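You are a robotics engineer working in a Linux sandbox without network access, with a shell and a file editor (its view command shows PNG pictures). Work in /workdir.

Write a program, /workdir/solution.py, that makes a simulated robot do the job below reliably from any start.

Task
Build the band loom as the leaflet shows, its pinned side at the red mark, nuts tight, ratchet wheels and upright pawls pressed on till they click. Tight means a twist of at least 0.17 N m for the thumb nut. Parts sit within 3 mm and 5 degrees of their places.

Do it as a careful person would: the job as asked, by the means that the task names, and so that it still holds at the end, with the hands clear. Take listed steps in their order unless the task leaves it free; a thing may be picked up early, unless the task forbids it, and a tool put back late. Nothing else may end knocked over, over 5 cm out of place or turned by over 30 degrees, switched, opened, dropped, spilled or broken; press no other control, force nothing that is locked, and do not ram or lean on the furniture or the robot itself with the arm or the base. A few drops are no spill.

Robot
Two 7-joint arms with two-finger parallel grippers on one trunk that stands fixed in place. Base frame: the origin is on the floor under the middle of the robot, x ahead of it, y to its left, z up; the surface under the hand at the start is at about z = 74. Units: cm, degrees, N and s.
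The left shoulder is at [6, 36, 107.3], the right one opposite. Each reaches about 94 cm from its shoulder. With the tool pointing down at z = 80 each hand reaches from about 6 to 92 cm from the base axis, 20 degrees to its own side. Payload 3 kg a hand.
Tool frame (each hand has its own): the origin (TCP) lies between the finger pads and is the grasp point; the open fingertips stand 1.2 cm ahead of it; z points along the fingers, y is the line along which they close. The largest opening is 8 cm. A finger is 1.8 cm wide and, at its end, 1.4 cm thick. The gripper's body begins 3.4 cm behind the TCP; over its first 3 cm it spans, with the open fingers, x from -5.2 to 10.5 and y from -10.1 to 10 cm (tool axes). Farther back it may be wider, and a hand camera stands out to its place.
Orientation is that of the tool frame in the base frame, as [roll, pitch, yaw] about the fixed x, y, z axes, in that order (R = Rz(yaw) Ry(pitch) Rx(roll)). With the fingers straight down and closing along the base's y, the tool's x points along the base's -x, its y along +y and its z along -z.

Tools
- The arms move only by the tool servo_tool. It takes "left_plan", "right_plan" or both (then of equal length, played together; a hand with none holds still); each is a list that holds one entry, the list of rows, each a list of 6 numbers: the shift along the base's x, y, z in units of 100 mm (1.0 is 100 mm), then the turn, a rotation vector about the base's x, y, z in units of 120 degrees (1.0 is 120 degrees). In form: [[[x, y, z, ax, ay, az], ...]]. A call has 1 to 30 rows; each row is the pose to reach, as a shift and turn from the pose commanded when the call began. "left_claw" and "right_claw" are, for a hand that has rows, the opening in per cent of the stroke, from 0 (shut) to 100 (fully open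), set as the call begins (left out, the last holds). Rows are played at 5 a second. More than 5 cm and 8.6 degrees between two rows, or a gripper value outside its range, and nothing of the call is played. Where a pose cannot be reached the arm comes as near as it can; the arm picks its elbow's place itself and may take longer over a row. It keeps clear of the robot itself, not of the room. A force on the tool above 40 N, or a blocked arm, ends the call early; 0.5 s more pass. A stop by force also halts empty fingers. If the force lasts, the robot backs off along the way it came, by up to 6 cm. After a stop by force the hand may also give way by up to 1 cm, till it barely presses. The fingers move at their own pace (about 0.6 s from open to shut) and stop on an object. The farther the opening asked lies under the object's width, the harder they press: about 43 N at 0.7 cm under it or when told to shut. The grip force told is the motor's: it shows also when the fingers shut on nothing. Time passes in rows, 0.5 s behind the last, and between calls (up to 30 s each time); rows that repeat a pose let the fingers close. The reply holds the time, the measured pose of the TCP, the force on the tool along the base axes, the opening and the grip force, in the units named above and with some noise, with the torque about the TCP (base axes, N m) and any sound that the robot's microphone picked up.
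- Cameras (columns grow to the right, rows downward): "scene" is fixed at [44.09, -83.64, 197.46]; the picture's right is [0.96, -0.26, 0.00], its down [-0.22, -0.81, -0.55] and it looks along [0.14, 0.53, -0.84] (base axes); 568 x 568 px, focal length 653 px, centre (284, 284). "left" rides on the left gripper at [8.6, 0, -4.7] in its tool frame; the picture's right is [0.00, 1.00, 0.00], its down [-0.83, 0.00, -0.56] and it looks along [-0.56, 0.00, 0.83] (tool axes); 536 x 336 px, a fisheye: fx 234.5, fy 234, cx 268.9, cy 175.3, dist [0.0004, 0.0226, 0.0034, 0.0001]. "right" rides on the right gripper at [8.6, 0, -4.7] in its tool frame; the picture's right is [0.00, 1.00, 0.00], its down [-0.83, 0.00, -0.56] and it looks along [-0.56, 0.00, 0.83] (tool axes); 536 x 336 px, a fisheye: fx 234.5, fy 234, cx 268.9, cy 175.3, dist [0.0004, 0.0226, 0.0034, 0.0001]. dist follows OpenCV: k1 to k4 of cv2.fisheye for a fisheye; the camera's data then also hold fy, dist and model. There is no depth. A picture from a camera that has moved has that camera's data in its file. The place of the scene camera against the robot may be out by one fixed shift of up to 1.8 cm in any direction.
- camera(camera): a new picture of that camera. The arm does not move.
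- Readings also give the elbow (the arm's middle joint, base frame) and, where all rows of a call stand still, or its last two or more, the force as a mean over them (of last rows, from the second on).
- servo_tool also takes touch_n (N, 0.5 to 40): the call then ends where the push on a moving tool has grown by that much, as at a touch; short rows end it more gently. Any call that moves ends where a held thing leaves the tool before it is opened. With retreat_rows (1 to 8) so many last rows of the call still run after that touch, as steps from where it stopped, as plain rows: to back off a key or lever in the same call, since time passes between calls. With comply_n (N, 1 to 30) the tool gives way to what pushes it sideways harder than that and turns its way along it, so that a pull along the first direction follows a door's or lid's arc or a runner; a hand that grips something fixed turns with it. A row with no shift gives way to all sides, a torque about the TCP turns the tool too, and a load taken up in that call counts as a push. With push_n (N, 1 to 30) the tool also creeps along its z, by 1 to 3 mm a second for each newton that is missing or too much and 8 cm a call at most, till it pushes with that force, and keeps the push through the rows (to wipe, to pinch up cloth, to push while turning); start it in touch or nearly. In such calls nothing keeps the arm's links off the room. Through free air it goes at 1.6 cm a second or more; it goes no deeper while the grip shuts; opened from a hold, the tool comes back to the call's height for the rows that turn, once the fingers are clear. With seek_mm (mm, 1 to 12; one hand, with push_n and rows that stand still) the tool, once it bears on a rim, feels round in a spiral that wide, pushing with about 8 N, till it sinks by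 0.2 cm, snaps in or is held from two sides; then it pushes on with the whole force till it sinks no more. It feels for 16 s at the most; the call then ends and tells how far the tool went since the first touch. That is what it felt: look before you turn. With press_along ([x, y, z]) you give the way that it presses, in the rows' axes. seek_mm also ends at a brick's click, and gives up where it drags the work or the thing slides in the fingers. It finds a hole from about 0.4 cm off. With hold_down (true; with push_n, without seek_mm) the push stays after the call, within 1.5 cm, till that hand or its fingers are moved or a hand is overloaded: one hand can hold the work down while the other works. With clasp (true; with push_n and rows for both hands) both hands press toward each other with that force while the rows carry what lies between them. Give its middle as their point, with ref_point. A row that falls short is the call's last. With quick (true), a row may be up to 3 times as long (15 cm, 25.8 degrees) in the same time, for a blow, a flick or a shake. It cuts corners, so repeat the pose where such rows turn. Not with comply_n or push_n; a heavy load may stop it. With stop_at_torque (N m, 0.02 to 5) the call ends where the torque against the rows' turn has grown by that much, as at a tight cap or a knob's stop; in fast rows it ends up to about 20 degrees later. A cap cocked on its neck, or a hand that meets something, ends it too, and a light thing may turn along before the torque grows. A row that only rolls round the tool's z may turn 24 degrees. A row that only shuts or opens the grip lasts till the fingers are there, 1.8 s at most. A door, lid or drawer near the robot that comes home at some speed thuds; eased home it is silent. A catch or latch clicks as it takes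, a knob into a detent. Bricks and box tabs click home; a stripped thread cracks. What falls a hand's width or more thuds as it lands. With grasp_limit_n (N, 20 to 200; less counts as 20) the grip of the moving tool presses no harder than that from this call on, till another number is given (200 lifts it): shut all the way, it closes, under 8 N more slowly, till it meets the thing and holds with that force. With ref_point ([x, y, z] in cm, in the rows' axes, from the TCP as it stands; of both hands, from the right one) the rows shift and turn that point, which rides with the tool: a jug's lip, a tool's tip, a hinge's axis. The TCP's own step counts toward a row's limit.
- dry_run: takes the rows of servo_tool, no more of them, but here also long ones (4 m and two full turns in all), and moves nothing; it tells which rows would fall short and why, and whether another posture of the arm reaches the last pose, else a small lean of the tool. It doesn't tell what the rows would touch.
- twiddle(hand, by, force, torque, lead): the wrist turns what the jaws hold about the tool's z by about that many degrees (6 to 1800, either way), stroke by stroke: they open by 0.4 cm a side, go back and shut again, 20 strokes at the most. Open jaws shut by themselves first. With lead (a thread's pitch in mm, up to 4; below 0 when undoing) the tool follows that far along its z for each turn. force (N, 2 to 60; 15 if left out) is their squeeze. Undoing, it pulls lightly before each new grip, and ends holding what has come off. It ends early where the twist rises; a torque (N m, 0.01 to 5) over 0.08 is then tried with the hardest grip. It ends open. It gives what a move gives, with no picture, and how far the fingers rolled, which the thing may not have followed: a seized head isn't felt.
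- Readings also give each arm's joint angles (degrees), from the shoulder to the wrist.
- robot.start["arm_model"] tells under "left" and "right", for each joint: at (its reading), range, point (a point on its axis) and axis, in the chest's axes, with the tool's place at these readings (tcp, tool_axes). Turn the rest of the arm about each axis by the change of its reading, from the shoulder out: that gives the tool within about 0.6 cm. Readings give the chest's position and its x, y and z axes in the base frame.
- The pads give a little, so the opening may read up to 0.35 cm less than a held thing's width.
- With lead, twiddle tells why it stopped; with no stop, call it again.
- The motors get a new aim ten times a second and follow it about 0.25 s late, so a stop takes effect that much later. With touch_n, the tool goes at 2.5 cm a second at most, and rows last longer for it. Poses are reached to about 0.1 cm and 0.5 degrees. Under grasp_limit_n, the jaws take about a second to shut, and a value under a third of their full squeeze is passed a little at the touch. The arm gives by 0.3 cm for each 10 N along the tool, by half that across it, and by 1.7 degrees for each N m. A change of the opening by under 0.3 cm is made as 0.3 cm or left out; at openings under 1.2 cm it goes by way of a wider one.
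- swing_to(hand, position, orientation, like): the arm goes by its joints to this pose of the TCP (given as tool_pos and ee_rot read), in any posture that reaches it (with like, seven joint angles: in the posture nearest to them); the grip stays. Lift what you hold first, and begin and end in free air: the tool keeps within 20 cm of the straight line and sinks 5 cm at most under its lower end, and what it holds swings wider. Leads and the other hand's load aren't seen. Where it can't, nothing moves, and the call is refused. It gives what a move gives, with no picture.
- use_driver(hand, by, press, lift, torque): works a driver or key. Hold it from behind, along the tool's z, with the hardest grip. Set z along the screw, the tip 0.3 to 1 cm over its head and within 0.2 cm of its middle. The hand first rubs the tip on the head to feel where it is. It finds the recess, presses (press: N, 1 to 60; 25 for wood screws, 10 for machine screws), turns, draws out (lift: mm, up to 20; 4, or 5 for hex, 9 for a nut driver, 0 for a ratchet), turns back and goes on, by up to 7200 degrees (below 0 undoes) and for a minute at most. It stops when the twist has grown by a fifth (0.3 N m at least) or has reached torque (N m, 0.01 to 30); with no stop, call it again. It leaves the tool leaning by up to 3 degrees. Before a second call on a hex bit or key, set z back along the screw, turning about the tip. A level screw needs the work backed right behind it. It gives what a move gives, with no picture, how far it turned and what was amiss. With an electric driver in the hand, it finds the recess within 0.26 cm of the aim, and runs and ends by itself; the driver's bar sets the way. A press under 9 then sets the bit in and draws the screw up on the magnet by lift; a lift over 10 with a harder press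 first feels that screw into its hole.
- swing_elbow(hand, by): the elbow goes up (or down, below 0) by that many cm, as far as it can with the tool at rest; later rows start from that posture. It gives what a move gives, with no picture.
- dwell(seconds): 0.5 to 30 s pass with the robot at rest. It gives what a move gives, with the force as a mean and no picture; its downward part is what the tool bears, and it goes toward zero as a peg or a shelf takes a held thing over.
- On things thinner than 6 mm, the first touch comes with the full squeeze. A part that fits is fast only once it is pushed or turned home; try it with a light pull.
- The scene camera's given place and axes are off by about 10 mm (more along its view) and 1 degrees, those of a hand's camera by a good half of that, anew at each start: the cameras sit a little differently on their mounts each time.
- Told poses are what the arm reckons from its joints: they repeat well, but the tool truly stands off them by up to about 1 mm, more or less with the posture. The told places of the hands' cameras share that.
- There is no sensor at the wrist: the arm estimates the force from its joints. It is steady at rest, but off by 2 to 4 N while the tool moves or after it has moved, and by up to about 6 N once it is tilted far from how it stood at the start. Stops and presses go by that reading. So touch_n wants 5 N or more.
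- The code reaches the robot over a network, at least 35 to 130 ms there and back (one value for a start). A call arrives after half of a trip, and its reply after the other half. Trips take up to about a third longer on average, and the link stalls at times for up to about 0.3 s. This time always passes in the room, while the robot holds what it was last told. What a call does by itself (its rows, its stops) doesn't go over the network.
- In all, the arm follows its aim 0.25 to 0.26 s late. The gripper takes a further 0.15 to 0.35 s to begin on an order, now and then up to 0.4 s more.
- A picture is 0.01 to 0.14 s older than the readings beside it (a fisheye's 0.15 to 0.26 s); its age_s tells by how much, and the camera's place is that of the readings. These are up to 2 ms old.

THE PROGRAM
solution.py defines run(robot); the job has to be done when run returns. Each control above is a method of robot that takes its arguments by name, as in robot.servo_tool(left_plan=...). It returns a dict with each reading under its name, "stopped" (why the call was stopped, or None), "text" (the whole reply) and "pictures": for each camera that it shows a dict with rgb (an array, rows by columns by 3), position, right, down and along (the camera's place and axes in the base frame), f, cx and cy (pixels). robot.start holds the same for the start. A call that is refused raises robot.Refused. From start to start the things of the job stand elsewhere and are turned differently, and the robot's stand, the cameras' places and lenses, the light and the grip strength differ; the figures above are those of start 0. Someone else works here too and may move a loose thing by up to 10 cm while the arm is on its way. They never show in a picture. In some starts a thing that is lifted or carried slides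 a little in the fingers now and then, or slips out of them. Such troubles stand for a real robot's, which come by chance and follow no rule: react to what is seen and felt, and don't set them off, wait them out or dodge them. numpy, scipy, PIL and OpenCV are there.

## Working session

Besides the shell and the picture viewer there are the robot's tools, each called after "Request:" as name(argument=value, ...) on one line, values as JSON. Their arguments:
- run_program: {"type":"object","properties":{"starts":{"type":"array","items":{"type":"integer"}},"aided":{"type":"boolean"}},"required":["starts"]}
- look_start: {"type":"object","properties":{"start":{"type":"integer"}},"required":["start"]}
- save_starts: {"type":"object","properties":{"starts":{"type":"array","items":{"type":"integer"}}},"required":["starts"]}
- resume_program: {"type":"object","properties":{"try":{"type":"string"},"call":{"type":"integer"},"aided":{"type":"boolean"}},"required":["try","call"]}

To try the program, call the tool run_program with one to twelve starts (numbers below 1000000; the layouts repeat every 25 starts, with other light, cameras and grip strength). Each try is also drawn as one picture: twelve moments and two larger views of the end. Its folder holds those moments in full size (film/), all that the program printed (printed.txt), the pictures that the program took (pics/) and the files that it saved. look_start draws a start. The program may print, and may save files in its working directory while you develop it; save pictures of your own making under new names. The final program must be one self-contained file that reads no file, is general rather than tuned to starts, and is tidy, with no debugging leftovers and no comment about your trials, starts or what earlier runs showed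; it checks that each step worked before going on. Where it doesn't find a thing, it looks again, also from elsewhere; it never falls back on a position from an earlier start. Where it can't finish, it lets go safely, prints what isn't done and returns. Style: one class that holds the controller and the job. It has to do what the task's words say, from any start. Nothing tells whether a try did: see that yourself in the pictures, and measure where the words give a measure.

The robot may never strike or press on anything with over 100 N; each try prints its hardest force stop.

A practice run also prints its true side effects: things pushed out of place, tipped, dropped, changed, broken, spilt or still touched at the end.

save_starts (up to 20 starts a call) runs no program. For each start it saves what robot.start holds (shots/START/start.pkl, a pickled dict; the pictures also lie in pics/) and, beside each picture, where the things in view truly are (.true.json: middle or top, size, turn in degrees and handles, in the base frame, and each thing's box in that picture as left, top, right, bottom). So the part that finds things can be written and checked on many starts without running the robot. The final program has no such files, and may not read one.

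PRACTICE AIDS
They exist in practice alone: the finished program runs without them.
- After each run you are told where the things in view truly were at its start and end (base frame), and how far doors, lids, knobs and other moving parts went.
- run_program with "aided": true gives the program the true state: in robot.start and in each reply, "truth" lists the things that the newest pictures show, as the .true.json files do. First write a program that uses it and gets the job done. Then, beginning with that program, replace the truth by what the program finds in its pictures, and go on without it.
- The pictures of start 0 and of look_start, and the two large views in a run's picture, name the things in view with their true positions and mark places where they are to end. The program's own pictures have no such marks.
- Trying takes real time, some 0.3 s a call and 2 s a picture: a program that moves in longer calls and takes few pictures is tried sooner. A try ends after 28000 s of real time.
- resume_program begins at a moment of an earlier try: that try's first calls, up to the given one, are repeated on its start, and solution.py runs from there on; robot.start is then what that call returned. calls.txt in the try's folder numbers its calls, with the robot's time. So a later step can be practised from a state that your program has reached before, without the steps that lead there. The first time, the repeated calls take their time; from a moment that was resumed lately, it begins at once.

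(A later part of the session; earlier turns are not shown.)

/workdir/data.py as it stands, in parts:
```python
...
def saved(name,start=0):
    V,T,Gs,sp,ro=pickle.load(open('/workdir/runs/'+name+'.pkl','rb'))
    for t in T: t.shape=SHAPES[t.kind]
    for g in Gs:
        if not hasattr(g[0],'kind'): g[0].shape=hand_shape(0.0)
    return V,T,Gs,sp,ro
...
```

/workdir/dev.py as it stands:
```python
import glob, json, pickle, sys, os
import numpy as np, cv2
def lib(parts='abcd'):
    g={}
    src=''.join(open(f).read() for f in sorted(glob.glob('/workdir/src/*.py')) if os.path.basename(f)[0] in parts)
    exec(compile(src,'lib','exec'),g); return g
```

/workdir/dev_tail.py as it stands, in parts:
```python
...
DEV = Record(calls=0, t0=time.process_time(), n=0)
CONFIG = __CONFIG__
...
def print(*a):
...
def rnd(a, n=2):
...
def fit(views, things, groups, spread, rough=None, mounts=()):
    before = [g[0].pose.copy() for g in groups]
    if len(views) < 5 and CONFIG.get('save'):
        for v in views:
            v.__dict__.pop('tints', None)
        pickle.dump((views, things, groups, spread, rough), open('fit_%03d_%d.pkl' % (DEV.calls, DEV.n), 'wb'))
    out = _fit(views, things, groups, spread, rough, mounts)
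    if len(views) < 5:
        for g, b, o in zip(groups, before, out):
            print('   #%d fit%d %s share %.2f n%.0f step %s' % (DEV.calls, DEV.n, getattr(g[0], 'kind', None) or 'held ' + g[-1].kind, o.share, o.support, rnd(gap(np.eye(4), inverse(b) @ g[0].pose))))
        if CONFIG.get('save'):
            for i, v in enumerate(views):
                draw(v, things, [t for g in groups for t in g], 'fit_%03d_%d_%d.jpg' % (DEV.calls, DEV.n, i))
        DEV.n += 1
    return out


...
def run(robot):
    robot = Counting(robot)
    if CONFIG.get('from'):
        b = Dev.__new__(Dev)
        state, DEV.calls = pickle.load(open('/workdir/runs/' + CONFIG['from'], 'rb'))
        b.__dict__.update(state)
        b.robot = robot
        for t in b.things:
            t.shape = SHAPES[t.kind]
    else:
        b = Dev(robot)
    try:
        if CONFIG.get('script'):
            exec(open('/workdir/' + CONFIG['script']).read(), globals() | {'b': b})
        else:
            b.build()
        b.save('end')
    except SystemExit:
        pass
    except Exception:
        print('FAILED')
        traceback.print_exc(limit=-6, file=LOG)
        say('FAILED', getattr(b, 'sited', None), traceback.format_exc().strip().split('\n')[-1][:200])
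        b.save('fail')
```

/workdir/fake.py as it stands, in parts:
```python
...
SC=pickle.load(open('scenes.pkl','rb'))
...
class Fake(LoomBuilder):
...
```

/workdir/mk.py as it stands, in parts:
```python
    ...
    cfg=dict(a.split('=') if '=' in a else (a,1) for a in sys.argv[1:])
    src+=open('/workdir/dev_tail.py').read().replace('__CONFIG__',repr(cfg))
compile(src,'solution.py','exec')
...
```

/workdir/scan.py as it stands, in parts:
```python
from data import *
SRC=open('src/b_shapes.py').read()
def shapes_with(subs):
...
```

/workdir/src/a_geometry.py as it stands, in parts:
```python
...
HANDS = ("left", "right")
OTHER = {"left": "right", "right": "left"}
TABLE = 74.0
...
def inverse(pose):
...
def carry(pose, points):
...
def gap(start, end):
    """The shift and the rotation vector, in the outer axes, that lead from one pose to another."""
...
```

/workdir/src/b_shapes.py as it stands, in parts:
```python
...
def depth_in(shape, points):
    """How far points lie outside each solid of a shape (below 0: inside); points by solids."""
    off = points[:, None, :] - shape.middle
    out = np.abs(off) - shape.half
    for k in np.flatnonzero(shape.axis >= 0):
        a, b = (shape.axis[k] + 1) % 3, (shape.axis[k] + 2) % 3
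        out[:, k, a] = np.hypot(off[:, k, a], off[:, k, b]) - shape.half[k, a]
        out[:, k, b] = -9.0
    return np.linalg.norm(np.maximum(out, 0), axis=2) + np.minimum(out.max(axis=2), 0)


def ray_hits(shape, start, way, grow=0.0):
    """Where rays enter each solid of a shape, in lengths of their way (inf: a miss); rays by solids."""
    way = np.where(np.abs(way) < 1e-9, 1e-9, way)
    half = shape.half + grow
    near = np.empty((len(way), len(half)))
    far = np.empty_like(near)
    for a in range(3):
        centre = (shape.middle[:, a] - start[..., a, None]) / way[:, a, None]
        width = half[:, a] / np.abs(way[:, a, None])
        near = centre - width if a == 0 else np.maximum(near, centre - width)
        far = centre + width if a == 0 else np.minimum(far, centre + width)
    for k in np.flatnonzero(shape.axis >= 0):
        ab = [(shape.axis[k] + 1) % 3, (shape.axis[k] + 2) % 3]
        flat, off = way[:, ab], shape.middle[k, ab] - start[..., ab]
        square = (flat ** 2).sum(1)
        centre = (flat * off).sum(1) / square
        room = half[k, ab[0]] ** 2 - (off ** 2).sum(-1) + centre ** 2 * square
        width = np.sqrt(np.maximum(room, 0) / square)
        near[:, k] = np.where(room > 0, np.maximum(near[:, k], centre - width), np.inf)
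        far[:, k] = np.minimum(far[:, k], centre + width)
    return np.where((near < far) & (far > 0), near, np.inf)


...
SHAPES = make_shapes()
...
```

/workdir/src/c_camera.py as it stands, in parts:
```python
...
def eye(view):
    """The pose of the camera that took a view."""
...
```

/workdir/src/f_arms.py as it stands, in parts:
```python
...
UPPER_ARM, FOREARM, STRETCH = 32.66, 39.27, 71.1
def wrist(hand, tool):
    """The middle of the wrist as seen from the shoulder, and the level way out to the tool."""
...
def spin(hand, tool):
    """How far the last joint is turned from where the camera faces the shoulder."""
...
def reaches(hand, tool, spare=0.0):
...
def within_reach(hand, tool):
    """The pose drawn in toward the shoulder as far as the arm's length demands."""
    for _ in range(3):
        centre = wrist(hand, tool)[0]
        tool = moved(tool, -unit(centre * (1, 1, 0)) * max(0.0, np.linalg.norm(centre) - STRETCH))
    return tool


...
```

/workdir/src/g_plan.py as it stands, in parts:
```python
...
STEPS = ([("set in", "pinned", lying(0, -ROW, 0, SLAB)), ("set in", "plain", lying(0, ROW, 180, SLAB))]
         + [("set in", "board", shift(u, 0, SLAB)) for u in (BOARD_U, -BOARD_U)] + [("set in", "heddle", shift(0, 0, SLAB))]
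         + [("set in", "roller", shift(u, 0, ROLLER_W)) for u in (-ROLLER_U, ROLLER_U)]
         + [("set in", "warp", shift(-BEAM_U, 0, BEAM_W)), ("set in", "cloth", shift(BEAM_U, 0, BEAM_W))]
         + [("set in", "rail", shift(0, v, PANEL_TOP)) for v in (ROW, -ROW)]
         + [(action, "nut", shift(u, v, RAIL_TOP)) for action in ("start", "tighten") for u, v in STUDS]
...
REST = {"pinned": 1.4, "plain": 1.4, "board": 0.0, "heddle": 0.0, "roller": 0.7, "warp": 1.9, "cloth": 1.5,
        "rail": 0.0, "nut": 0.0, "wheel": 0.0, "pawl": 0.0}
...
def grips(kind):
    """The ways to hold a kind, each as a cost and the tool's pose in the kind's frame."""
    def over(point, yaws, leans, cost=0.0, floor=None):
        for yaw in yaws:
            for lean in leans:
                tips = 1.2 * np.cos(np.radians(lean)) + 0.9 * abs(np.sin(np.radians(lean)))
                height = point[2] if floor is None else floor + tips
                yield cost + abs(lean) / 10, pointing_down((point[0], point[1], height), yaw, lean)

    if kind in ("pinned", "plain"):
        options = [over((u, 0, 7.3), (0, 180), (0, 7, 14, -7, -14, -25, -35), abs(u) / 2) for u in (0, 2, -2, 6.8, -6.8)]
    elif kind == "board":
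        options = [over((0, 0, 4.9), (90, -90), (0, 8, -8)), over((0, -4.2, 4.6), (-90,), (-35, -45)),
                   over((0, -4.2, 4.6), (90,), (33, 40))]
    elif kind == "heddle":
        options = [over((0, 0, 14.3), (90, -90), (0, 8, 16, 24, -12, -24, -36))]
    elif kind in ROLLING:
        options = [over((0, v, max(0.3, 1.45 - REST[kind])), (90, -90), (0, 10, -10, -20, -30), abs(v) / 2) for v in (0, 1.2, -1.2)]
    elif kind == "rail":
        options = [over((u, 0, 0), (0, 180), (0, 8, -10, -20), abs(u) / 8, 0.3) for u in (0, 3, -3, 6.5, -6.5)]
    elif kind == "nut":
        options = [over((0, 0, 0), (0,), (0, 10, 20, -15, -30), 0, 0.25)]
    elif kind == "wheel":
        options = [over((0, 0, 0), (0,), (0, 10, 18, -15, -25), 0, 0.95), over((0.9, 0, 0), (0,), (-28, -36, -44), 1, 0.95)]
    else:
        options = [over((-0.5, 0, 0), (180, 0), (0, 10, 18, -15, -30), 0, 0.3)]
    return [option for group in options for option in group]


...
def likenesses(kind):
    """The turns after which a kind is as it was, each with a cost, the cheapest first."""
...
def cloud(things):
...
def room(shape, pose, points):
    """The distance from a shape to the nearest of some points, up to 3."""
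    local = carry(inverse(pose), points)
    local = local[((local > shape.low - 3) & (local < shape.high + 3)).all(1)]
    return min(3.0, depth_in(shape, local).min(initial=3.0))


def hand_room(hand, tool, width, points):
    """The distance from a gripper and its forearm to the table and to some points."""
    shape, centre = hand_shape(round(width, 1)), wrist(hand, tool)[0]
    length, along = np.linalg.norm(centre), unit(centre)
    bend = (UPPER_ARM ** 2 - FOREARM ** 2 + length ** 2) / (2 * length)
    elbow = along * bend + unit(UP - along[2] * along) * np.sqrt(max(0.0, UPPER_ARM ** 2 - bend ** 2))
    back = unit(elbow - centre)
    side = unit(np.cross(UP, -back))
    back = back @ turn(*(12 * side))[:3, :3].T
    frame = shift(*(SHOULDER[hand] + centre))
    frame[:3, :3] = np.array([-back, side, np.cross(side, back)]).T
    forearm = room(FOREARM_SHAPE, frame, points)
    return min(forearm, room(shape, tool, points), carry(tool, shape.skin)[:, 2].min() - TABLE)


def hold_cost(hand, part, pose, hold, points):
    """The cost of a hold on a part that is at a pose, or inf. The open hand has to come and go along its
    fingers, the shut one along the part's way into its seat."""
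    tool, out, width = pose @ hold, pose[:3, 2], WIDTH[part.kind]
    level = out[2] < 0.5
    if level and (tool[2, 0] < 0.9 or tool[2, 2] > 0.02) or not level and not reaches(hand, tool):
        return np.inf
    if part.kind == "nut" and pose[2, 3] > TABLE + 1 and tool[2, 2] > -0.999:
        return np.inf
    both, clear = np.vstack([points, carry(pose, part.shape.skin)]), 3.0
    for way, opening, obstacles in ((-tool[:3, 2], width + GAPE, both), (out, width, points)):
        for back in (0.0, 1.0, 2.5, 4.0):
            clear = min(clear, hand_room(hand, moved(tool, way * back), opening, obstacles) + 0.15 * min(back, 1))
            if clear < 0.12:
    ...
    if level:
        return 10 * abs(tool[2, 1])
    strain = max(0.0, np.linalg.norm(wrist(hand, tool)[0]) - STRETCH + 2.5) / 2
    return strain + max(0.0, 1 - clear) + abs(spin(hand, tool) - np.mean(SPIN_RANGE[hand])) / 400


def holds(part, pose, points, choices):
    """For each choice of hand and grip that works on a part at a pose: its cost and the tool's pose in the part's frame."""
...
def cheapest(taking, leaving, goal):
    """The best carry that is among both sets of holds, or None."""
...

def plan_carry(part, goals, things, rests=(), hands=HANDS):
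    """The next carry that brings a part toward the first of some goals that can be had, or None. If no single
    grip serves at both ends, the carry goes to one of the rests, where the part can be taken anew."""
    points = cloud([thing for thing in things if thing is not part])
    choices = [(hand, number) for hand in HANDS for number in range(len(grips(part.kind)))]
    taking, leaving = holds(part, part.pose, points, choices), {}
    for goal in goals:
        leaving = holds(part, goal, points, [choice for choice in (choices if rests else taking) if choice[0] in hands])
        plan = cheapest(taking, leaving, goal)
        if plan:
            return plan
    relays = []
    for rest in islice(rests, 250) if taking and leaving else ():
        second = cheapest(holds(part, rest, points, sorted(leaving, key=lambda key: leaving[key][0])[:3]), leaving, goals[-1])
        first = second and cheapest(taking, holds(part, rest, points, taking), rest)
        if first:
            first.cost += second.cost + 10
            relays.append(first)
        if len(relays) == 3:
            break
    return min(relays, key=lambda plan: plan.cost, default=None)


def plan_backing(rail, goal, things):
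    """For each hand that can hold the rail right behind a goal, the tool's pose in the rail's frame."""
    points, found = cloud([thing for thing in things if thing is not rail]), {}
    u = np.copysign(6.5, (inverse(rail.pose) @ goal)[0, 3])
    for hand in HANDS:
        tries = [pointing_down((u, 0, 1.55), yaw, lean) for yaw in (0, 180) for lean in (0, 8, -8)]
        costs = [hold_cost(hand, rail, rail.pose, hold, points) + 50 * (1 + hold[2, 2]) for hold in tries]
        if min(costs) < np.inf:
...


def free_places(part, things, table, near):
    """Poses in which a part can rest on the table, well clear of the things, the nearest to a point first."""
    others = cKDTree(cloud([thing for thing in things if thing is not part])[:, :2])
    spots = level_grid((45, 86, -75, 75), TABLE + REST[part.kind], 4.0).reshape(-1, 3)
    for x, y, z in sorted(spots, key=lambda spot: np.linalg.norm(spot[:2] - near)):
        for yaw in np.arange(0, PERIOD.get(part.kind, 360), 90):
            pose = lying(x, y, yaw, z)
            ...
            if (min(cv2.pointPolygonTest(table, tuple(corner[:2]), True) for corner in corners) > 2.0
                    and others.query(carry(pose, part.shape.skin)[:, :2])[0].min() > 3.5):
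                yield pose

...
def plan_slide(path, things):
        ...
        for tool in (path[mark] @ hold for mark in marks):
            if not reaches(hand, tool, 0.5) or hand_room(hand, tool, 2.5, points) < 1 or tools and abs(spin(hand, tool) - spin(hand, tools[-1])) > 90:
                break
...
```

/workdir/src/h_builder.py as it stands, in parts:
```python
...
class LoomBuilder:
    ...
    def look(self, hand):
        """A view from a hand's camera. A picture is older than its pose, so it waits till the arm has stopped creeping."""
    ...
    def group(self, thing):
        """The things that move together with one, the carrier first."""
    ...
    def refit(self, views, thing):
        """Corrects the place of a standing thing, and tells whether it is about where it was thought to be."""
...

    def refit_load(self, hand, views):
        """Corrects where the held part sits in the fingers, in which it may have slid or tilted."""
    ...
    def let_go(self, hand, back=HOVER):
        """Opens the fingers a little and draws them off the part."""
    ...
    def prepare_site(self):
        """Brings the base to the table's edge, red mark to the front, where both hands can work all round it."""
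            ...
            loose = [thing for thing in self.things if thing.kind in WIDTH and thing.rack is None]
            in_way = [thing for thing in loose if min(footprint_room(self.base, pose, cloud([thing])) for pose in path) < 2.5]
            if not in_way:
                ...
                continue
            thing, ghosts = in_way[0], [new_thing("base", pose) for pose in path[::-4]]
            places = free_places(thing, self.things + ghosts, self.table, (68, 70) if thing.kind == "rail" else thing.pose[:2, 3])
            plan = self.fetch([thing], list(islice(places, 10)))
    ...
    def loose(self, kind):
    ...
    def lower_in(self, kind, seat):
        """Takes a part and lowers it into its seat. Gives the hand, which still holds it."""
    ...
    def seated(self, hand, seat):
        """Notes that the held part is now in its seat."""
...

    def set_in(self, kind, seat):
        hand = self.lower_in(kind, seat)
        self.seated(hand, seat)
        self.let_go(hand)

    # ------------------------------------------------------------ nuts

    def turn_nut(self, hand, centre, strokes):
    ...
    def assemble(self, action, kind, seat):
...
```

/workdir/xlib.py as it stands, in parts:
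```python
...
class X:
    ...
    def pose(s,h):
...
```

View /workdir/v/a.png

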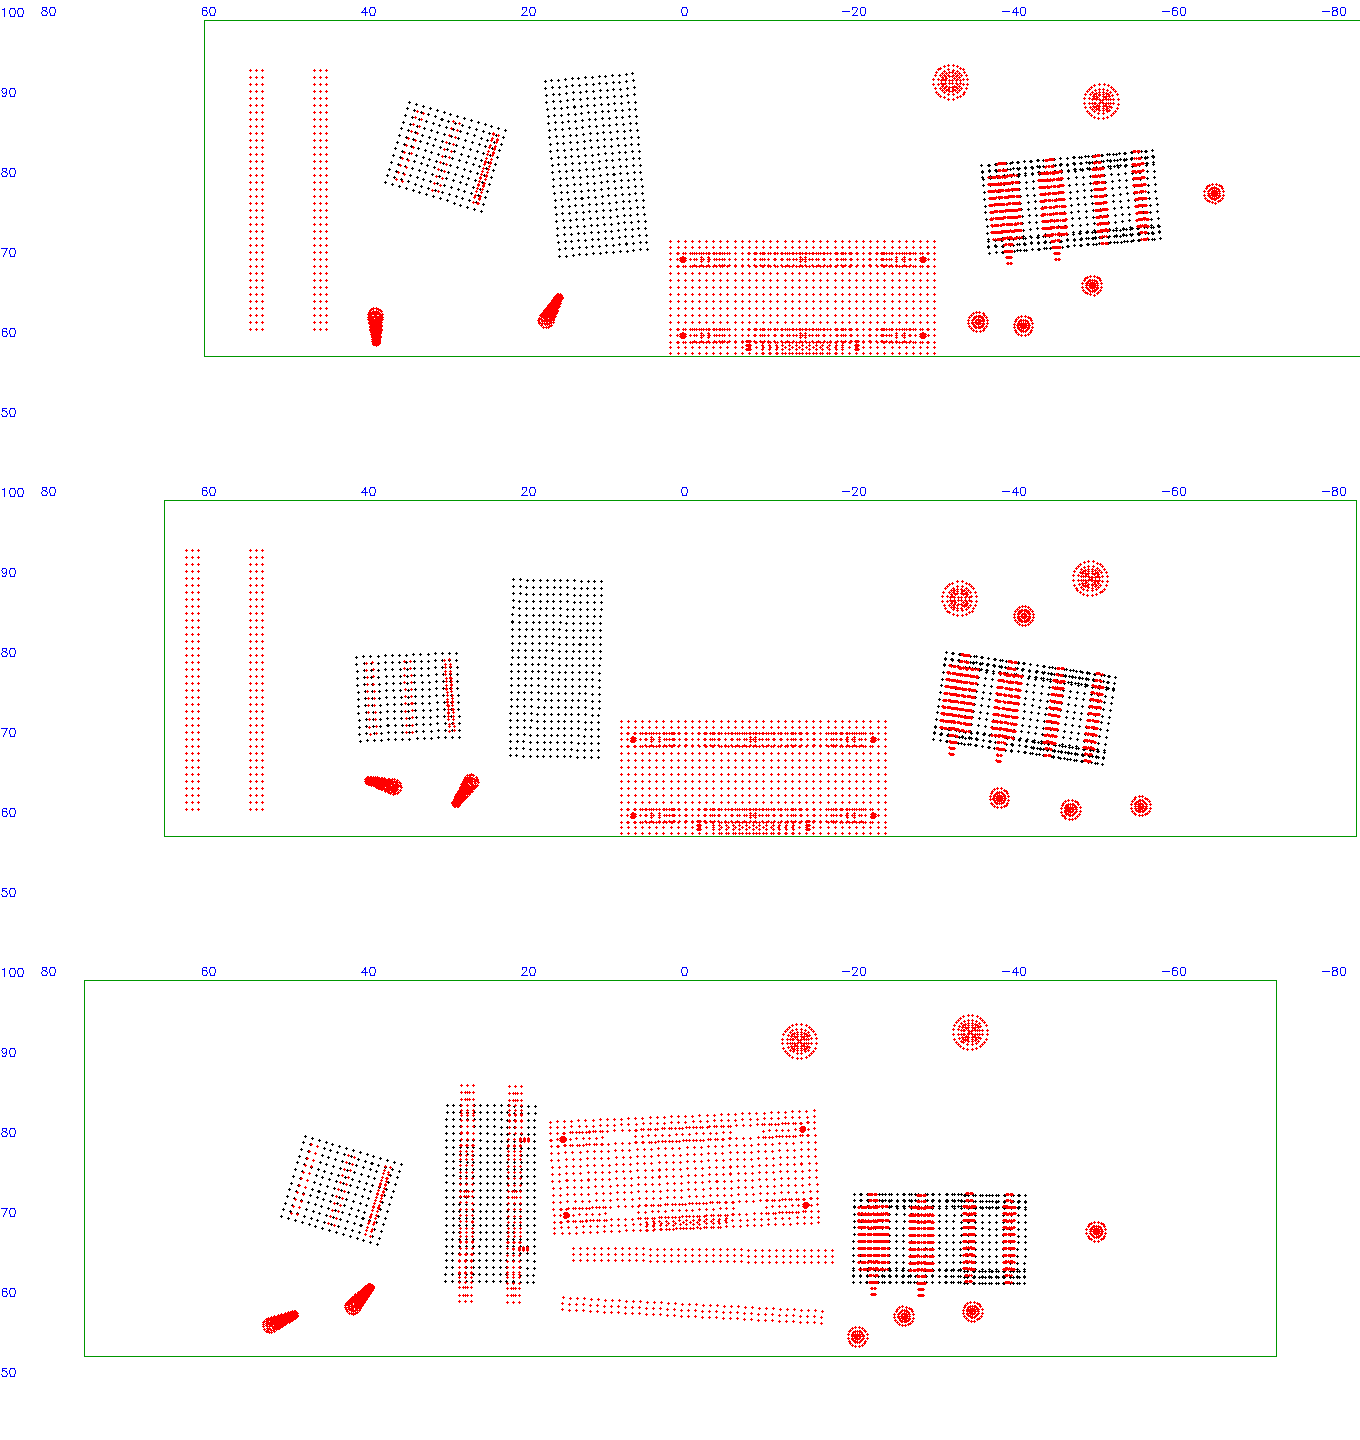

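```bash
cd /workdir && cat > t25.py <<'E'
from fake import *
import cProfile,pstats
b=Fake(SC[1]); b.prepare_site()
def run():
    for st in STEPS[:19]: b.assemble(*st)
cProfile.run('run()','v/prof'); pstats.Stats('v/prof').sort_stats('cumtime').print_stats(14)
for part in b.loose('wheel'):
    pts=cloud([t for t in b.things if t is not part])
    print(part.pose[:3,3].round(1))
    for n,(c,g) in enumerate(grips('wheel')):
        if n<4: continue
        out=[]
        for _,l in likenesses('wheel'):
            t=part.pose@l@g
            if reaches('right',t): out.append('%.0f:%.1f/%.1f/%.1f'%(spin('right',t),np.linalg.norm(wrist('right',t)[0]),hand_room('right',t,3.5,pts),hand_room('right',t,3.5,cloud([part]))))
        print(n,out)
E
python3 t25.py | grep -v '^$' | cut -c1-170
```

```text
Sat Jan  2 07:00:25 2027    v/prof
         12220800 function calls in 109.594 seconds
   Ordered by: cumulative time
   List reduced from 228 to 14 due to restriction <14>
   ncalls  tottime  percall  cumtime  percall filename:lineno(function)
        1    0.000    0.000  109.594  109.594 {built-in method builtins.exec}
        1    0.000    0.000  109.594  109.594 <string>:1(<module>)
        1    0.000    0.000  109.594  109.594 /workdir/t25.py:4(run)
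       19    0.000    0.000  109.594    5.768 lib:1439(assemble)
       15    0.000    0.000  108.972    7.265 lib:1346(lower_in)
       15    0.004    0.000  104.632    6.975 lib:1257(fetch)
    30220    1.157    0.000  103.854    0.003 lib:833(hand_room)
       28    0.003    0.000  102.071    3.645 lib:890(plan_carry)
      252    0.313    0.001  101.876    0.404 lib:869(holds)
    17850    0.410    0.000  101.561    0.006 lib:848(hold_cost)
    62372   13.585    0.000   95.736    0.002 lib:826(room)
       11    0.000    0.000   65.484    5.953 lib:1360(set_in)
    62372   16.168    0.000   57.062    0.001 lib:107(depth_in)
   531110   50.266    0.000   50.266    0.000 {method 'reduce' of 'numpy.ufunc' objects}
[ 92.9 -36.3  74. ]
4 []
5 ['180:70.6/0.9/0.2']
6 ['144:70.1/0.9/0.2', '180:69.5/0.9/0.2']
7 ['137:69.4/0.9/0.2', '179:69.0/0.9/0.2']
[ 91.8 -14.9  74. ]
4 []
5 []
6 ['158:71.1/-0.3/0.2', '195:70.9/-0.1/0.2']
7 ['153:70.4/-2.4/0.2', '199:70.4/-2.7/0.2']
```

```bash
cd /workdir && cat > ed.py <<'E'
class Edit:
    def __init__(s,p): s.p='/workdir/'+p; s.t=open(s.p).read()
    def __enter__(s): return s
    def __exit__(s,e,*a):
        if e is None: open(s.p,'w').write(s.t)
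    def sub(s,a,b):
        assert s.t.count(a)==1,(s.t.count(a),a)
        s.t=s.t.replace(a,b)
    def between(s,a,b,new):
        assert s.t.count(a)==1,(s.t.count(a),a)
        i=s.t.index(a); j=s.t.index(b,i+1) if b else len(s.t); s.t=s.t[:i]+new+s.t[j:]
E
python3 - <<'E'
from ed import Edit
with Edit('src/a_geometry.py') as e:
    e.between('    off = points[:, None, :] - shape.middle','def ray_hits','''    off = points.T[:, None, :] - shape.middle.T[:, :, None]
    out = np.abs(off) - shape.half.T[:, :, None]
    for k in np.flatnonzero(shape.axis >= 0):
        a, b = (shape.axis[k] + 1) % 3, (shape.axis[k] + 2) % 3
        out[a, k] = np.hypot(off[a, k], off[b, k]) - shape.half[k, a]
        out[b, k] = -9.0
    return (np.sqrt((np.maximum(out, 0) ** 2).sum(0)) + np.minimum(out.max(0), 0)).T


''')
    e.sub('off = points.T[:, None, :]','off = np.ascontiguousarray(points.T)[:, None, :]')
with Edit('src/g_plan.py') as e:
    e.between('    local = carry(inverse(pose), points)','def hand_room','''    local = pose[:3, :3].T @ points.T - (pose[:3, 3] @ pose[:3, :3])[:, None]
    near = ((local > shape.low[:, None] - 3) & (local < shape.high[:, None] + 3)).all(0)
    return depth_in(shape, local[:, near].T).min(initial=3.0)


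''')
    e.sub("not level and not reaches(hand, tool):","not level and not reaches(hand, tool, 0.5 * (pose[2, 3] > TABLE + 0.1)):")
    e.sub('''    strain = max(0.0, np.linalg.norm(wrist(hand, tool)[0]) - STRETCH + 2.5) / 2
''','''    strain = max(0.0, np.linalg.norm(wrist(hand, tool)[0]) - STRETCH + 3) ** 2 / 4
''')
    e.sub("over((0.9, 0, 0), (0,), (-28, -36, -44), 1, 0.95)","over((0.9, 0, 0), (0, 11), (-26, -30, -33, -36, -40), 1, 1.2)")
    e.sub("reaches(hand, tool, 0.5) or","reaches(hand, tool, 1.0) or")
    e.between('def plan_carry','def plan_backing','''def plan_carry(part, goals, things, rests=(), hands=HANDS):
    """The next carry that brings a part toward the first of some goals that can be had, or None. If no single
    grip serves at both ends, it goes to a rest where the part can be taken anew: in a grip that serves, if there
    is such a rest, else at least in a new grip."""
    points = cloud([thing for thing in things if thing is not part])
    choices = list(product(HANDS, range(len(grips(part.kind)))))
    taking, leaving = holds(part, part.pose, points, choices), {}
    for goal in goals:
        leaving = holds(part, goal, points, [choice for choice in (choices if rests else taking) if choice[0] in hands])
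        plan = cheapest(taking, leaving, goal)
        if plan:
            return plan
    rests = list(rests) if taking and leaving else []
    serving = sorted(leaving, key=lambda choice: leaving[choice][0])[:6]
    for extra, wanted in ((10, serving), (20, [(hand, number) for hand in HANDS for _, number in serving if (hand, number) not in taking])):
        relays = []
        for rest in rests:
            onward = [cost for cost, _ in holds(part, rest, points, wanted).values()]
            plan = onward and cheapest(taking, holds(part, rest, points, taking), rest)
            if plan:
                plan.cost += min(onward) + extra
                relays.append(plan)
            if len(relays) == 4:
                break
        if relays:
            return min(relays, key=lambda plan: plan.cost)
    return None


''')
    e.sub("TABLE + REST[part.kind], 4.0)","TABLE + REST[part.kind], 3.0)")
    e.sub("others.query(carry(pose, part.shape.skin)[:, :2])[0].min() > 3.5","others.query(carry(pose, part.shape.skin)[:, :2], distance_upper_bound=3)[0].min() > 2.2")
    e.sub("PERIOD.get(part.kind, 360), 90)","PERIOD.get(part.kind, 360), 45 if part.kind == \"board\" else 90)")
with Edit('src/f_arms.py') as e:
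    e.sub("71.1","71.6")
    e.sub("np.linalg.norm(centre) - STRETCH))","np.linalg.norm(centre) - STRETCH + 0.3))")
E
(timeout 570 python3 fake.py 1 3 10 13 16 17 > v/f1.txt & timeout 570 python3 fake.py 18 19 22 0 6 11 > v/f2.txt; wait); cat v/f1.txt v/f2.txt
```

```text
1 111s  rai:L0>(73,69) rai:L0>(73,61) slide(60,-2,-90) pin:L0 pla:L7 boa:L33>(77,5) boa:L0 boa:L33>(77,5) boa:L0 hed:L0 rol:R0 rol:R0 war:R20 clo:R0 rai:L0 rai:L0 nut:R0 nut:R0 nut:R0 nut:L10>(73,5) nut:L0 whe:R28>(73,-7) whe:R0 FAIL RuntimeError('no wheel could be taken')
3 14s  rai:L0>(77,53) rai:L0>(77,45) slide(65,-15,-90) pin:L7 pla:L7 FAIL RuntimeError('no board could be taken')
10 19s  rai:L0>(77,61) rai:L0>(77,53) nut:R10>(85,-43) slide(65,-9,-90) pin:L0 pla:L14 FAIL RuntimeError('no board could be taken')
13 92s  rai:L0>(73,61) rai:L0>(73,53) slide(60,-9,-90) pin:L0 pla:L0 boa:L33>(77,-7) boa:R0 boa:L33>(77,-7) boa:R0 hed:L0 rol:R0 rol:R0 war:R0 clo:R0 rai:L0 rai:L0 nut:R0 nut:R0 nut:R0 nut:R0 whe:R10 whe:R18 paw:L0 paw:L15>(77,-3) paw:R0
16 74s  rai:L0>(73,65) rai:L0>(73,57) slide(60,-5,-90) pin:L0 pla:L0 boa:L33>(77,-7) boa:R0 boa:L33>(77,-7) boa:R0 hed:L0 rol:R0 rol:R0 war:R0 clo:R0 rai:L0 rai:L0 nut:R0 nut:R0 nut:R0 nut:R0 whe:R0 whe:R10 paw:L0 paw:L0
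17 81s  rai:L0>(73,61) rai:L0>(73,53) nut:R0>(65,-51) slide(60,-10,-90) pin:L0 pla:L0 boa:L33>(77,-7) boa:R0 boa:L33>(77,-7) boa:R0 hed:L0 rol:R0 rol:R0 war:R23>(77,-7) war:R0 clo:R0 rai:L0 rai:L0 nut:R0 nut:R0 nut:R0 nut:R0 whe:R10 whe:R18 paw:L0 paw:L0
18 141s  rai:L0>(73,69) rai:L0>(73,61) nut:R0>(81,-27) slide(60,4,-90) pin:L0 pla:L0 boa:L33>(77,5) boa:L0 boa:L33>(77,5) boa:L0 hed:L8 rol:R0 rol:R0 war:R0 clo:R0 rai:L0 rai:L0 nut:L0 nut:R0 nut:R0 nut:R0 whe:R0 whe:R18 paw:L0 paw:L0
19 102s  rai:L0>(73,61) rai:L0>(73,53) nut:R0>(81,-35) slide(60,-10,-90) pin:L0 pla:L0 boa:L33>(77,-7) boa:R0 boa:L33>(77,-7) boa:R0 hed:L0 rol:R0 rol:R0 war:R0 clo:R0 rai:L0 rai:L0 nut:R0 nut:R0 nut:R0 nut:R0 whe:R0 whe:R25>(73,-11) whe:R0 paw:L0 paw:L0
22 86s  rai:L0>(73,53) rai:L0>(73,45) slide(60,-15,-90) pin:L0 pla:L0 boa:L33>(77,-7) boa:R0 boa:L33>(77,-7) boa:R0 hed:L0 rol:R0 rol:R0 war:R0 clo:R0 rai:L0 rai:L0 nut:R0 nut:R0 nut:R0 nut:R0 whe:R0 whe:R10>(57,21) whe:L0 paw:L0 paw:L0
0 77s  rai:L0>(73,61) rai:L0>(73,53) nut:R0>(57,-43) slide(60,-10,-90) pin:L0 pla:L0 boa:L33>(77,-7) boa:R0 boa:L33>(77,-7) boa:R0 hed:L0 rol:R0 rol:R0 war:R0 clo:R0 rai:L0 rai:L0 nut:R0 nut:R0 nut:R0 nut:R0 whe:R18 whe:R18 paw:L0 paw:L0
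6 83s  rai:L0>(73,53) rai:L0>(73,45) nut:R0>(57,-63) slide(60,-15,-90) pin:L0 pla:L0 boa:L33>(77,-7) boa:R0 boa:L33>(77,-7) boa:R0 hed:L0 rol:R0 rol:R0 war:R0 clo:R0 rai:L0 rai:L0 nut:R0 nut:R0 nut:R0 nut:R0 whe:R0 whe:R0>(73,-3) whe:L0 paw:L0 paw:L0>(69,21) paw:L0
11 77s  rai:L0>(73,65) rai:L0>(73,57) slide(60,-4,-169) slide(60,-5,-90) pin:L0 pla:L0 boa:L33>(77,-7) boa:R0 boa:L40>(77,-7) boa:R0 hed:L0 rol:R0 rol:R0 war:R0 clo:R0 rai:L0 rai:L0 nut:R0 nut:R0 nut:R0 nut:R0 whe:R25>(73,-7) whe:R0 whe:R28>(73,-7) whe:R0 paw:L0 paw:L0Traceback (most recent call last):
  File "<stdin>", line 3, in <module>
  File "/workdir/ed.py", line 10, in between
    assert s.t.count(a)==1,(s.t.count(a),a)
           ^^^^^^^^^^^^^^^
AssertionError: (0, '    off = points[:, None, :] - shape.middle')
```

```bash
cd /workdir && python3 - <<'E' && (timeout 570 python3 fake.py 1 3 10 > v/f1.txt & timeout 570 python3 fake.py 18 22 6 > v/f2.txt; wait; cat v/f1.txt v/f2.txt)
from ed import Edit
with Edit('src/b_shapes.py') as e:
    e.between('    off = points[:, None, :] - shape.middle','def ray_hits','''    off = np.ascontiguousarray(points.T)[:, None, :] - shape.middle.T[:, :, None]
    out = np.abs(off) - shape.half.T[:, :, None]
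    for k in np.flatnonzero(shape.axis >= 0):
        a, b = (shape.axis[k] + 1) % 3, (shape.axis[k] + 2) % 3
        out[a, k] = np.hypot(off[a, k], off[b, k]) - shape.half[k, a]
        out[b, k] = -9.0
    return (np.sqrt((np.maximum(out, 0) ** 2).sum(0)) + np.minimum(out.max(0), 0)).T


''')
with Edit('src/g_plan.py') as e:
    e.between('    local = carry(inverse(pose), points)','def hand_room','''    local = pose[:3, :3].T @ points.T - (pose[:3, 3] @ pose[:3, :3])[:, None]
    near = ((local > shape.low[:, None] - 3) & (local < shape.high[:, None] + 3)).all(0)
    return depth_in(shape, local[:, near].T).min(initial=3.0)


''')
    e.sub("not level and not reaches(hand, tool):","not level and not reaches(hand, tool, 0.5 * (pose[2, 3] > TABLE + 0.1)):")
    e.sub('''    strain = max(0.0, np.linalg.norm(wrist(hand, tool)[0]) - STRETCH + 2.5) / 2
''','''    strain = max(0.0, np.linalg.norm(wrist(hand, tool)[0]) - STRETCH + 3) ** 2 / 4
''')
    e.sub("over((0.9, 0, 0), (0,), (-28, -36, -44), 1, 0.95)","over((0.9, 0, 0), (0,), (-26, -30, -33, -36, -40), 1, 1.2)")
    e.sub("reaches(hand, tool, 0.5) or","reaches(hand, tool, 1.0) or")
    e.between('def plan_carry','def plan_backing','''def plan_carry(part, goals, things, rests=(), hands=HANDS):
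    """The next carry that brings a part toward the first of some goals that can be had, or None. If no single
    grip serves at both ends, it goes to a rest where the part can be taken anew: in a grip that serves, if there
    is such a rest, else in that grip by the other hand."""
    points = cloud([thing for thing in things if thing is not part])
    choices = list(product(HANDS, range(len(grips(part.kind)))))
    taking, leaving = holds(part, part.pose, points, choices), {}
    for goal in goals:
        leaving = holds(part, goal, points, [choice for choice in (choices if rests else taking) if choice[0] in hands])
        plan = cheapest(taking, leaving, goal)
        if plan:
            return plan
    rests = list(rests) if taking and leaving else []
    serving = sorted(leaving, key=lambda choice: leaving[choice][0])[:6]
    for extra, wanted in ((10, serving), (20, [(OTHER[hand], number) for hand, number in serving])):
        relays = []
        for rest in rests:
            onward = [cost for cost, _ in holds(part, rest, points, wanted).values()]
            plan = onward and cheapest(taking, holds(part, rest, points, taking), rest)
            if plan:
                plan.cost += min(onward) + extra
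                relays.append(plan)
            if len(relays) == 4:
                break
        if relays:
            return min(relays, key=lambda plan: plan.cost)
    return None


''')
    e.sub("TABLE + REST[part.kind], 4.0)","TABLE + REST[part.kind], 3.0)")
    e.sub("others.query(carry(pose, part.shape.skin)[:, :2])[0].min() > 3.5","others.query(carry(pose, part.shape.skin)[:, :2], distance_upper_bound=3)[0].min() > 2.2")
    e.sub("PERIOD.get(part.kind, 360), 90)","PERIOD.get(part.kind, 360), 45 if part.kind == \"board\" else 90)")
with Edit('src/f_arms.py') as e:
    e.sub("71.1","71.6")
    e.sub("np.linalg.norm(centre) - STRETCH))","np.linalg.norm(centre) - STRETCH + 0.3))")
E
```

```text
1 30s  rai:L0>(72,69) rai:L0>(72,63) slide(60,-2,-90) pin:L0 pla:L7 boa:L33>(78,-6) boa:R0 boa:L33>(78,-6) boa:R0 hed:L0 rol:R0 rol:R0 war:R20 clo:R0 rai:L0 rai:L0 nut:R0 nut:R0 nut:R0 nut:L10>(72,3) nut:L0 whe:R30>(72,-6) whe:R0 whe:R33>(75,-3) whe:R0 paw:L0 paw:L0>(78,3) paw:L0
3 29s  rai:L0>(78,54) rai:L0>(78,48) slide(65,-15,-90) pin:L7 pla:L7 boa:L33>(63,9) boa:R0 boa:L33>(63,9) boa:L0 hed:L0 rol:R0 rol:R0 war:R0 clo:R0 rai:L0 rai:L0 nut:R0 nut:R0 nut:R0 nut:R0 whe:R25>(81,-15) whe:R0 whe:R26>(63,6) whe:L0 paw:L0 paw:L0
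10 7s  rai:L0>(78,60) rai:L0>(78,54) nut:R0>(63,-30) nut:R0>(63,-30) nut:R0>(63,-30) nut:R0>(63,-30) nut:R0>(63,-30) nut:R0>(63,-30) nut:R0>(63,-30) nut:R0>(63,-30) nut:R0>(63,-30) nut:R0>(63,-30) FAIL RuntimeError("the base does not come to the table's edge")
18 20s  rai:L0>(72,69) rai:L0>(72,63) nut:R0>(57,-24) slide(60,4,-90) pin:L0 pla:L0 boa:L33>(78,6) boa:L0 boa:L33>(78,6) boa:L0 hed:L8 rol:R0 rol:R0 war:R0 clo:R0 rai:L0 rai:L0 nut:L0 nut:R0 nut:R0 nut:R0 whe:R0 whe:R18 paw:L0 paw:L0
22 21s  rai:L0>(72,54) rai:L0>(72,48) slide(60,-15,-90) pin:L0 pla:L0 boa:L33>(78,-6) boa:R0 boa:L33>(78,-6) boa:R0 hed:L0 rol:R0 rol:R0 war:R0 clo:R0 rai:L0 rai:L0 nut:R0 nut:R0 nut:R0 nut:R0 whe:R0 whe:R10>(72,-3) whe:L0 paw:L0 paw:L0
6 25s  rai:L0>(72,54) rai:L0>(72,48) nut:R0>(57,-36) slide(60,-15,-90) pin:L0 pla:L0 boa:L33>(78,-6) boa:R0 boa:L33>(78,-6) boa:R0 hed:L0 rol:R0 rol:R0 war:R0 clo:R0 rai:L0 rai:L0 nut:R0 nut:R0 nut:R0 nut:R0 whe:R0 whe:R0>(72,-3) whe:L0 paw:L0 paw:R0>(72,-3) paw:L0
```

```bash
cd /workdir && python3 - <<'E' && python3 mk.py save verbose text from=025_start0/ck_15.pkl sited=21
from ed import Edit
with Edit('src/g_plan.py') as e:
    e.sub("def free_places(part, things, table, near):","def free_places(part, things, table, near, clear=2.2):")
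    e.sub("distance_upper_bound=3)[0].min() > 2.2","distance_upper_bound=6)[0].min() > clear")
with Edit('src/h_builder.py') as e:
    e.sub("for pose in path) < 2.5]","for pose in path) < 2.9]")
    e.sub("path[::-4]]","path[::-3]]")
    e.sub("else thing.pose[:2, 3])","else thing.pose[:2, 3], 4.5)")
with Edit('dev_tail.py') as e:
    e.sub("        b.robot = robot\n","        b.robot = robot\n        if 'sited' in CONFIG:\n            b.sited = int(CONFIG['sited'])\n")
E
```

```text
(no output)
```

Request:
resume_program(try="025_start0", call=663)

```text
start 0: the program ran to its end; ended at 1570 s after 72 calls; force stops 0; side effects: none; picture: runs/026_start0/film.png
truly, at the start (base frame, cm): loom base middle [72.5, -10.0, 80.5], turned -90.0 degrees; pinned side panel middle [72.3, 11.2, 79.3], turned -1.0 degrees; plain side panel middle [72.4, 17.8, 79.3], turned 179.0 degrees; end board middle [77.9, 38.6, 76.9], turned -91.0 degrees; end board middle [77.8, 33.9, 76.9], turned -91.0 degrees; rigid heddle middle [77.7, 28.9, 82.2], turned -91.0 degrees; warp beam middle [70.6, -32.0, 76.9], turned -98.0 degrees; guide roller middle [69.6, -44.0, 76.9], turned -98.0 degrees; top rail middle [54.9, -3.0, 74.6], turned -89.0 degrees; cloth beam middle [69.8, -38.0, 76.9], turned -98.0 degrees; guide roller middle [68.9, -49.0, 76.9], turned -98.0 degrees; top rail middle [61.4, -9.1, 74.6], turned -86.0 degrees; ratchet wheel middle [86.9, -21.6, 75.1], turned -8.0 degrees; pawl middle [56.0, 25.8, 74.6], turned 6.0 degrees; ratchet wheel middle [88.0, -45.1, 75.1], turned -48.0 degrees; pawl middle [67.1, 33.0, 74.6], turned -54.0 degrees
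truly, at the end (base frame, cm): loom base middle [60.9, -9.0, 80.5], turned -91.0 degrees; pinned side panel middle [55.6, -8.8, 79.5], turned -92.0 degrees; plain side panel middle [65.6, -9.1, 79.5], turned 88.0 degrees; end board middle [60.5, -21.2, 78.5], turned 89.0 degrees; end board middle [61.2, 3.2, 78.5], turned 89.0 degrees; rigid heddle middle [60.9, -9.0, 83.8], turned -91.0 degrees; warp beam middle [60.4, 0.9, 83.7], turned -91.0 degrees; guide roller middle [60.7, -13.7, 83.9], turned -91.0 degrees; top rail middle [56.1, -8.8, 85.1], turned -91.0 degrees; cloth beam middle [60.0, -18.7, 83.7], turned -92.0 degrees; guide roller middle [60.9, -4.2, 83.9], turned -91.0 degrees; top rail middle [65.6, -9.1, 85.1], turned -92.0 degrees; ratchet wheel middle [54.3, 1.1, 83.7], turned 89.0 degrees; pawl middle [54.9, -2.0, 81.9], turned -92.0 degrees; ratchet wheel middle [53.9, -18.5, 83.7], turned 88.0 degrees; pawl middle [54.6, -15.6, 81.9], turned -92.0 degrees
```

```bash
cd /workdir && cut -c1-260 runs/026_start0/log.txt | grep -v "_claw"
```

```text
== 21: call 663 t=1427 cpu=0
   step press on pawl
   pick pawl left at [56.2, 23.9, 75.5] z[-0.0, 0.0, -1.0] cost 0.8 -> [54.2, -1.8, 80.6]
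   #666 fit0 pawl share 0.26 n17 step [0.14, 0.41, -0.0, -0.0, -0.0, 2.79]
   FIND AGAIN pawl
   #669 fit1 pawl share 1.00 n32 step [0.06, -0.32, -0.0, -0.01, 0.01, 6.34]
   #669 colour pawl 0.99 n554
   found pawl moved [6.0, -0.4, -0.0, -0.0, -0.0, -36.6]
   pick pawl left at [61.9, 23.6, 75.5] z[0.0, -0.0, -1.0] cost 0.9 -> [54.2, -1.8, 80.6]
   #672 fit2 pawl share 0.98 n85 step [-0.04, -0.1, 0.01, -0.0, 0.01, 0.84]
   #672 colour pawl 0.97 n554
   #674 servo_tool {'touch_n': 9} stop=- l p[61.91, 23.42, 75.51] F[0.7, 0.6, 2.8] w2.93
   #678 swing_to {'hand': 'left', 'position': [54.0, 8.0, 104.0], 'orientation': [180, -90, 0], 'like': [45, 5, 0, 145, -130, 68, -18]} stop=- l p[53.99, 7.99, 104.03] F[-1.4, 1.5, 2.5] w1.69
   #682 fit3 base share 0.77 n673 step [-0.01, 0.16, 0.16, 0.09, -0.03, -0.04]
   #682 colour rail 0.86 n162
   #684 servo_tool {'touch_n': 9} stop=- r p[64.64, -2.05, 86.17] F[1.0, 0.1, -0.1] w2.60
   #687 fit4 held pawl share 0.88 n71 step [-0.01, -0.01, -0.08, 0.01, -0.02, -0.2]
   #687 fit5 held pawl share 0.85 n68 step [-0.01, -0.01, -0.08, 0.04, -1.3, -0.29]
   #687 held pawl [-0.01, -0.01, -0.08, 0.01, -0.02, -0.2]
   #687 fit6 base share 0.79 n1108 step [0.01, -0.14, -0.12, 0.01, 0.05, -0.03]
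   #690 lined up in 3: miss [0.056, 0.058, -0.038, -0.27, 0.014, -0.019]
   #691 servo_tool {'touch_n': 7} stop=stopped in row 5 (left hand): the force on the tool changed by as much as was asked; the commanded pose now lies on the row's line, as far along as the tool got l p[51.82, -1.87, 80.04] F[-1.2, 1.7, 1.4] w1.69
   #691 TEXT stopped in row 5 (left hand): the force on the tool changed by as much as was asked; the commanded pose now lies on the row's line, as far along as the tool got
   #692 servo_tool {'seek_mm': 3, 'push_n': 30, 'press_along': [0.9999940940856197, -0.0002123051734571365, 0.003430265352974198]} stop=stopped in row 3 (left hand): it sank and bears again, or is held from two sides; the commanded pose is now the measured one
   #692 TEXT the left tool went since the first touch: [1.84, 0.09, -0.17] | heard: snap | stopped in row 3 (left hand): it sank and bears again, or is held from two sides; the commanded pose is now the measured one
   seated pawl off [-0.09, 0.36, -0.01]
   #700 fit7 base share 0.72 n1702 step [-0.18, -0.15, 0.0, 0.11, 0.04, -1.82]
   #700 colour base 0.59 n764
   #703 swing_to {'hand': 'left', 'position': [48.0, 47.0, 105.0], 'orientation': [180, 0, 180], 'like': [-6, -18, -6, 140, -3, 58, -10]} stop=- l p[48.0, 46.98, 104.96] F[-0.4, -0.5, 2.5] w2.90
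== 22: call 703 t=1504 cpu=2
   step press on pawl
   pick pawl left at [65.7, 31.9, 75.5] z[-0.0, -0.0, -1.0] cost 0.9 -> [54.6, -15.4, 80.6]
   #706 fit8 pawl share 0.98 n85 step [-0.09, 0.01, 0.01, -0.0, 0.0, -0.92]
   #706 colour pawl 0.97 n554
   #708 servo_tool {'touch_n': 9} stop=- l p[65.59, 31.84, 75.56] F[-0.2, -0.4, 1.3] w2.90
   #712 swing_to {'hand': 'left', 'position': [54.0, 8.0, 104.0], 'orientation': [180, -90, 0], 'like': [45, 5, 0, 145, -130, 68, -18]} stop=- l p[53.98, 7.99, 104.02] F[-0.9, 2.0, 3.1] w1.69
   #716 fit9 base share 0.83 n922 step [0.04, 0.11, 0.09, 0.01, -0.04, -0.04]
   #716 colour rail 0.87 n270
   #718 servo_tool {'touch_n': 9} stop=- r p[64.93, -15.44, 86.28] F[2.2, 0.9, 0.5] w2.62
   #721 fit10 held pawl share 0.83 n60 step [-0.02, -0.02, -0.03, -0.0, -0.03, -0.16]
   #721 fit11 held pawl share 0.86 n64 step [-0.03, -0.02, -0.03, 0.02, -0.3, -0.26]
   #721 held pawl [-0.02, -0.02, -0.03, -0.0, -0.03, -0.16]
   #721 fit12 base share 0.81 n1141 step [-0.06, -0.13, -0.12, -0.02, 0.01, 0.1]
   #722 lined up in 1: miss [0.009, -0.018, 0.029, 0.238, -0.047, 0.136]
   #723 servo_tool {'touch_n': 7} stop=stopped in row 7 (left hand): the force on the tool changed by as much as was asked; the commanded pose now lies on the row's line, as far along as the tool got l p[52.98, -15.37, 79.96] F[-2.7, 0.4, 0.4] w1.69
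   #723 TEXT stopped in row 7 (left hand): the force on the tool changed by as much as was asked; the commanded pose now lies on the row's line, as far along as the tool got
   #724 servo_tool {'seek_mm': 3, 'push_n': 30, 'press_along': [0.9995109010746447, -0.030847110769529812, 0.005139493177636135]} stop=stopped in row 3 (left hand): it sank and bears again, or is held from two sides; the commanded pose is now the measured one 
   #724 TEXT the left tool went since the first touch: [0.65, -0.16, -0.05] | heard: snap | stopped in row 3 (left hand): it sank and bears again, or is held from two sides; the commanded pose is now the measured one
   seated pawl off [-0.11, -0.01, 0.03]
   #732 fit13 base share 0.72 n1929 step [0.03, -0.03, 0.02, -0.17, -0.03, 0.32]
   #732 colour base 0.59 n917
   #735 swing_to {'hand': 'left', 'position': [48.0, 47.0, 105.0], 'orientation': [180, 0, 180], 'like': [-6, -18, -6, 140, -3, 58, -10]} stop=- l p[48.0, 47.02, 105.0] F[0.8, -0.7, 1.1] w2.88
== end: call 735 t=1570 cpu=5
```

```bash
cd /workdir && python3 - <<'E' && python3 mk.py save
from ed import Edit
with Edit('src/h_builder.py') as e:
    e.between('    def set_in(','    # ------------------------------------------------------------ nuts','''    def misfit(self, views, part):
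        """How a seated part is seen to stand off its seat, and what share of its edges was found."""
        seat, part.rack = inverse(self.base.pose) @ part.pose, None
        fit(views, self.things, [self.group(self.base)], (0.3, 0.3, 0.04, 0.04, 0.04, 1), (0.3, 0.3, 0.01, 0.01, 0.01, 1))
        part.rack, part.pose = self.base, self.base.pose @ seat
        found = fit(views, self.things, [[part]], (0.15, 0.15, 0.15, 2, 2, 3), (0.1, 0.1, 0.1, 0.5, 0.5, 2))[0]
        off, part.pose = gap(np.eye(4), inverse(self.base.pose @ seat) @ part.pose), self.base.pose @ seat
        return off, found.share

    def set_in(self, kind, seat):
        hand = self.lower_in(kind, seat)
        part = self.seated(hand, seat)
        self.let_go(hand)
        self.misfit([self.look(hand)], part)

''')
    e.sub('''        self.seated(hand, seat)
        self.let_go(hand, 3.0)
        self.let_go(holder)
        self.refit([self.look(side) for side in HANDS], self.base)
''','''        part = self.seated(hand, seat)
        self.let_go(hand, 3.0)
        self.let_go(holder)
        self.misfit([self.look(side) for side in HANDS], part)
''')
with Edit('dev_tail.py') as e:
    e.sub('''    def refit_load(''','''    def misfit(self, views, part):
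        off, share = super().misfit(views, part)
        print('   #%d misfit %s %s share %.2f' % (DEV.calls, part.kind, rnd(off), share))
        return off, share

    def refit_load(''')
    e.sub("if len(views) < 5 and CONFIG.get('save'):","if len(views) < 5 and CONFIG.get('save') and DEV.saved != DEV.calls:")
    e.sub("        pickle.dump((views, things,","        DEV.saved = DEV.calls\n        pickle.dump((views, things,")
    e.sub("n=0)","n=0, saved=-1)")
    e.sub("            v.__dict__.pop('tints', None)\n","            v.__dict__.pop('tints', None)\n        slim = [Record(**{k: x for k, x in v.__dict__.items() if k not in ('image', 'shades')}, shades=[Record(pose=s.pose, shape=s.shape) for s in v.shades]) for v in views]\n")
    e.sub("pickle.dump((views, things,","pickle.dump((slim, things,")
with Edit('data.py') as e:
    e.sub("    for t in T: t.shape=SHAPES[t.kind]\n","    for t in T: t.shape=SHAPES[t.kind]\n    for v in V: v.image=v.rgb.astype(np.float32)\n")
E
du -sh runs; df -h /workdir | tail -1; ls -la runs/026_start0 | head -8
```

```text
932M	runs
/dev/vda        252G  2.4G   79G   3% /
total 66868
drwxr-xr-x  4 agent agent    4096 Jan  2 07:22 .
drwxr-xr-x 37 agent agent    4096 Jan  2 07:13 ..
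-rw-r--r--  1 agent agent   16283 Jan  1  1970 calls.txt
-rw-r--r--  1 agent agent 1120027 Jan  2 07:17 ck_21.pkl
-rw-r--r--  1 agent agent 1119987 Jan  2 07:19 ck_22.pkl
-rw-r--r--  1 agent agent 1119998 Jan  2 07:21 ck_end.pkl
drwxr-xr-x  2 agent agent    4096 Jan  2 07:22 film
```

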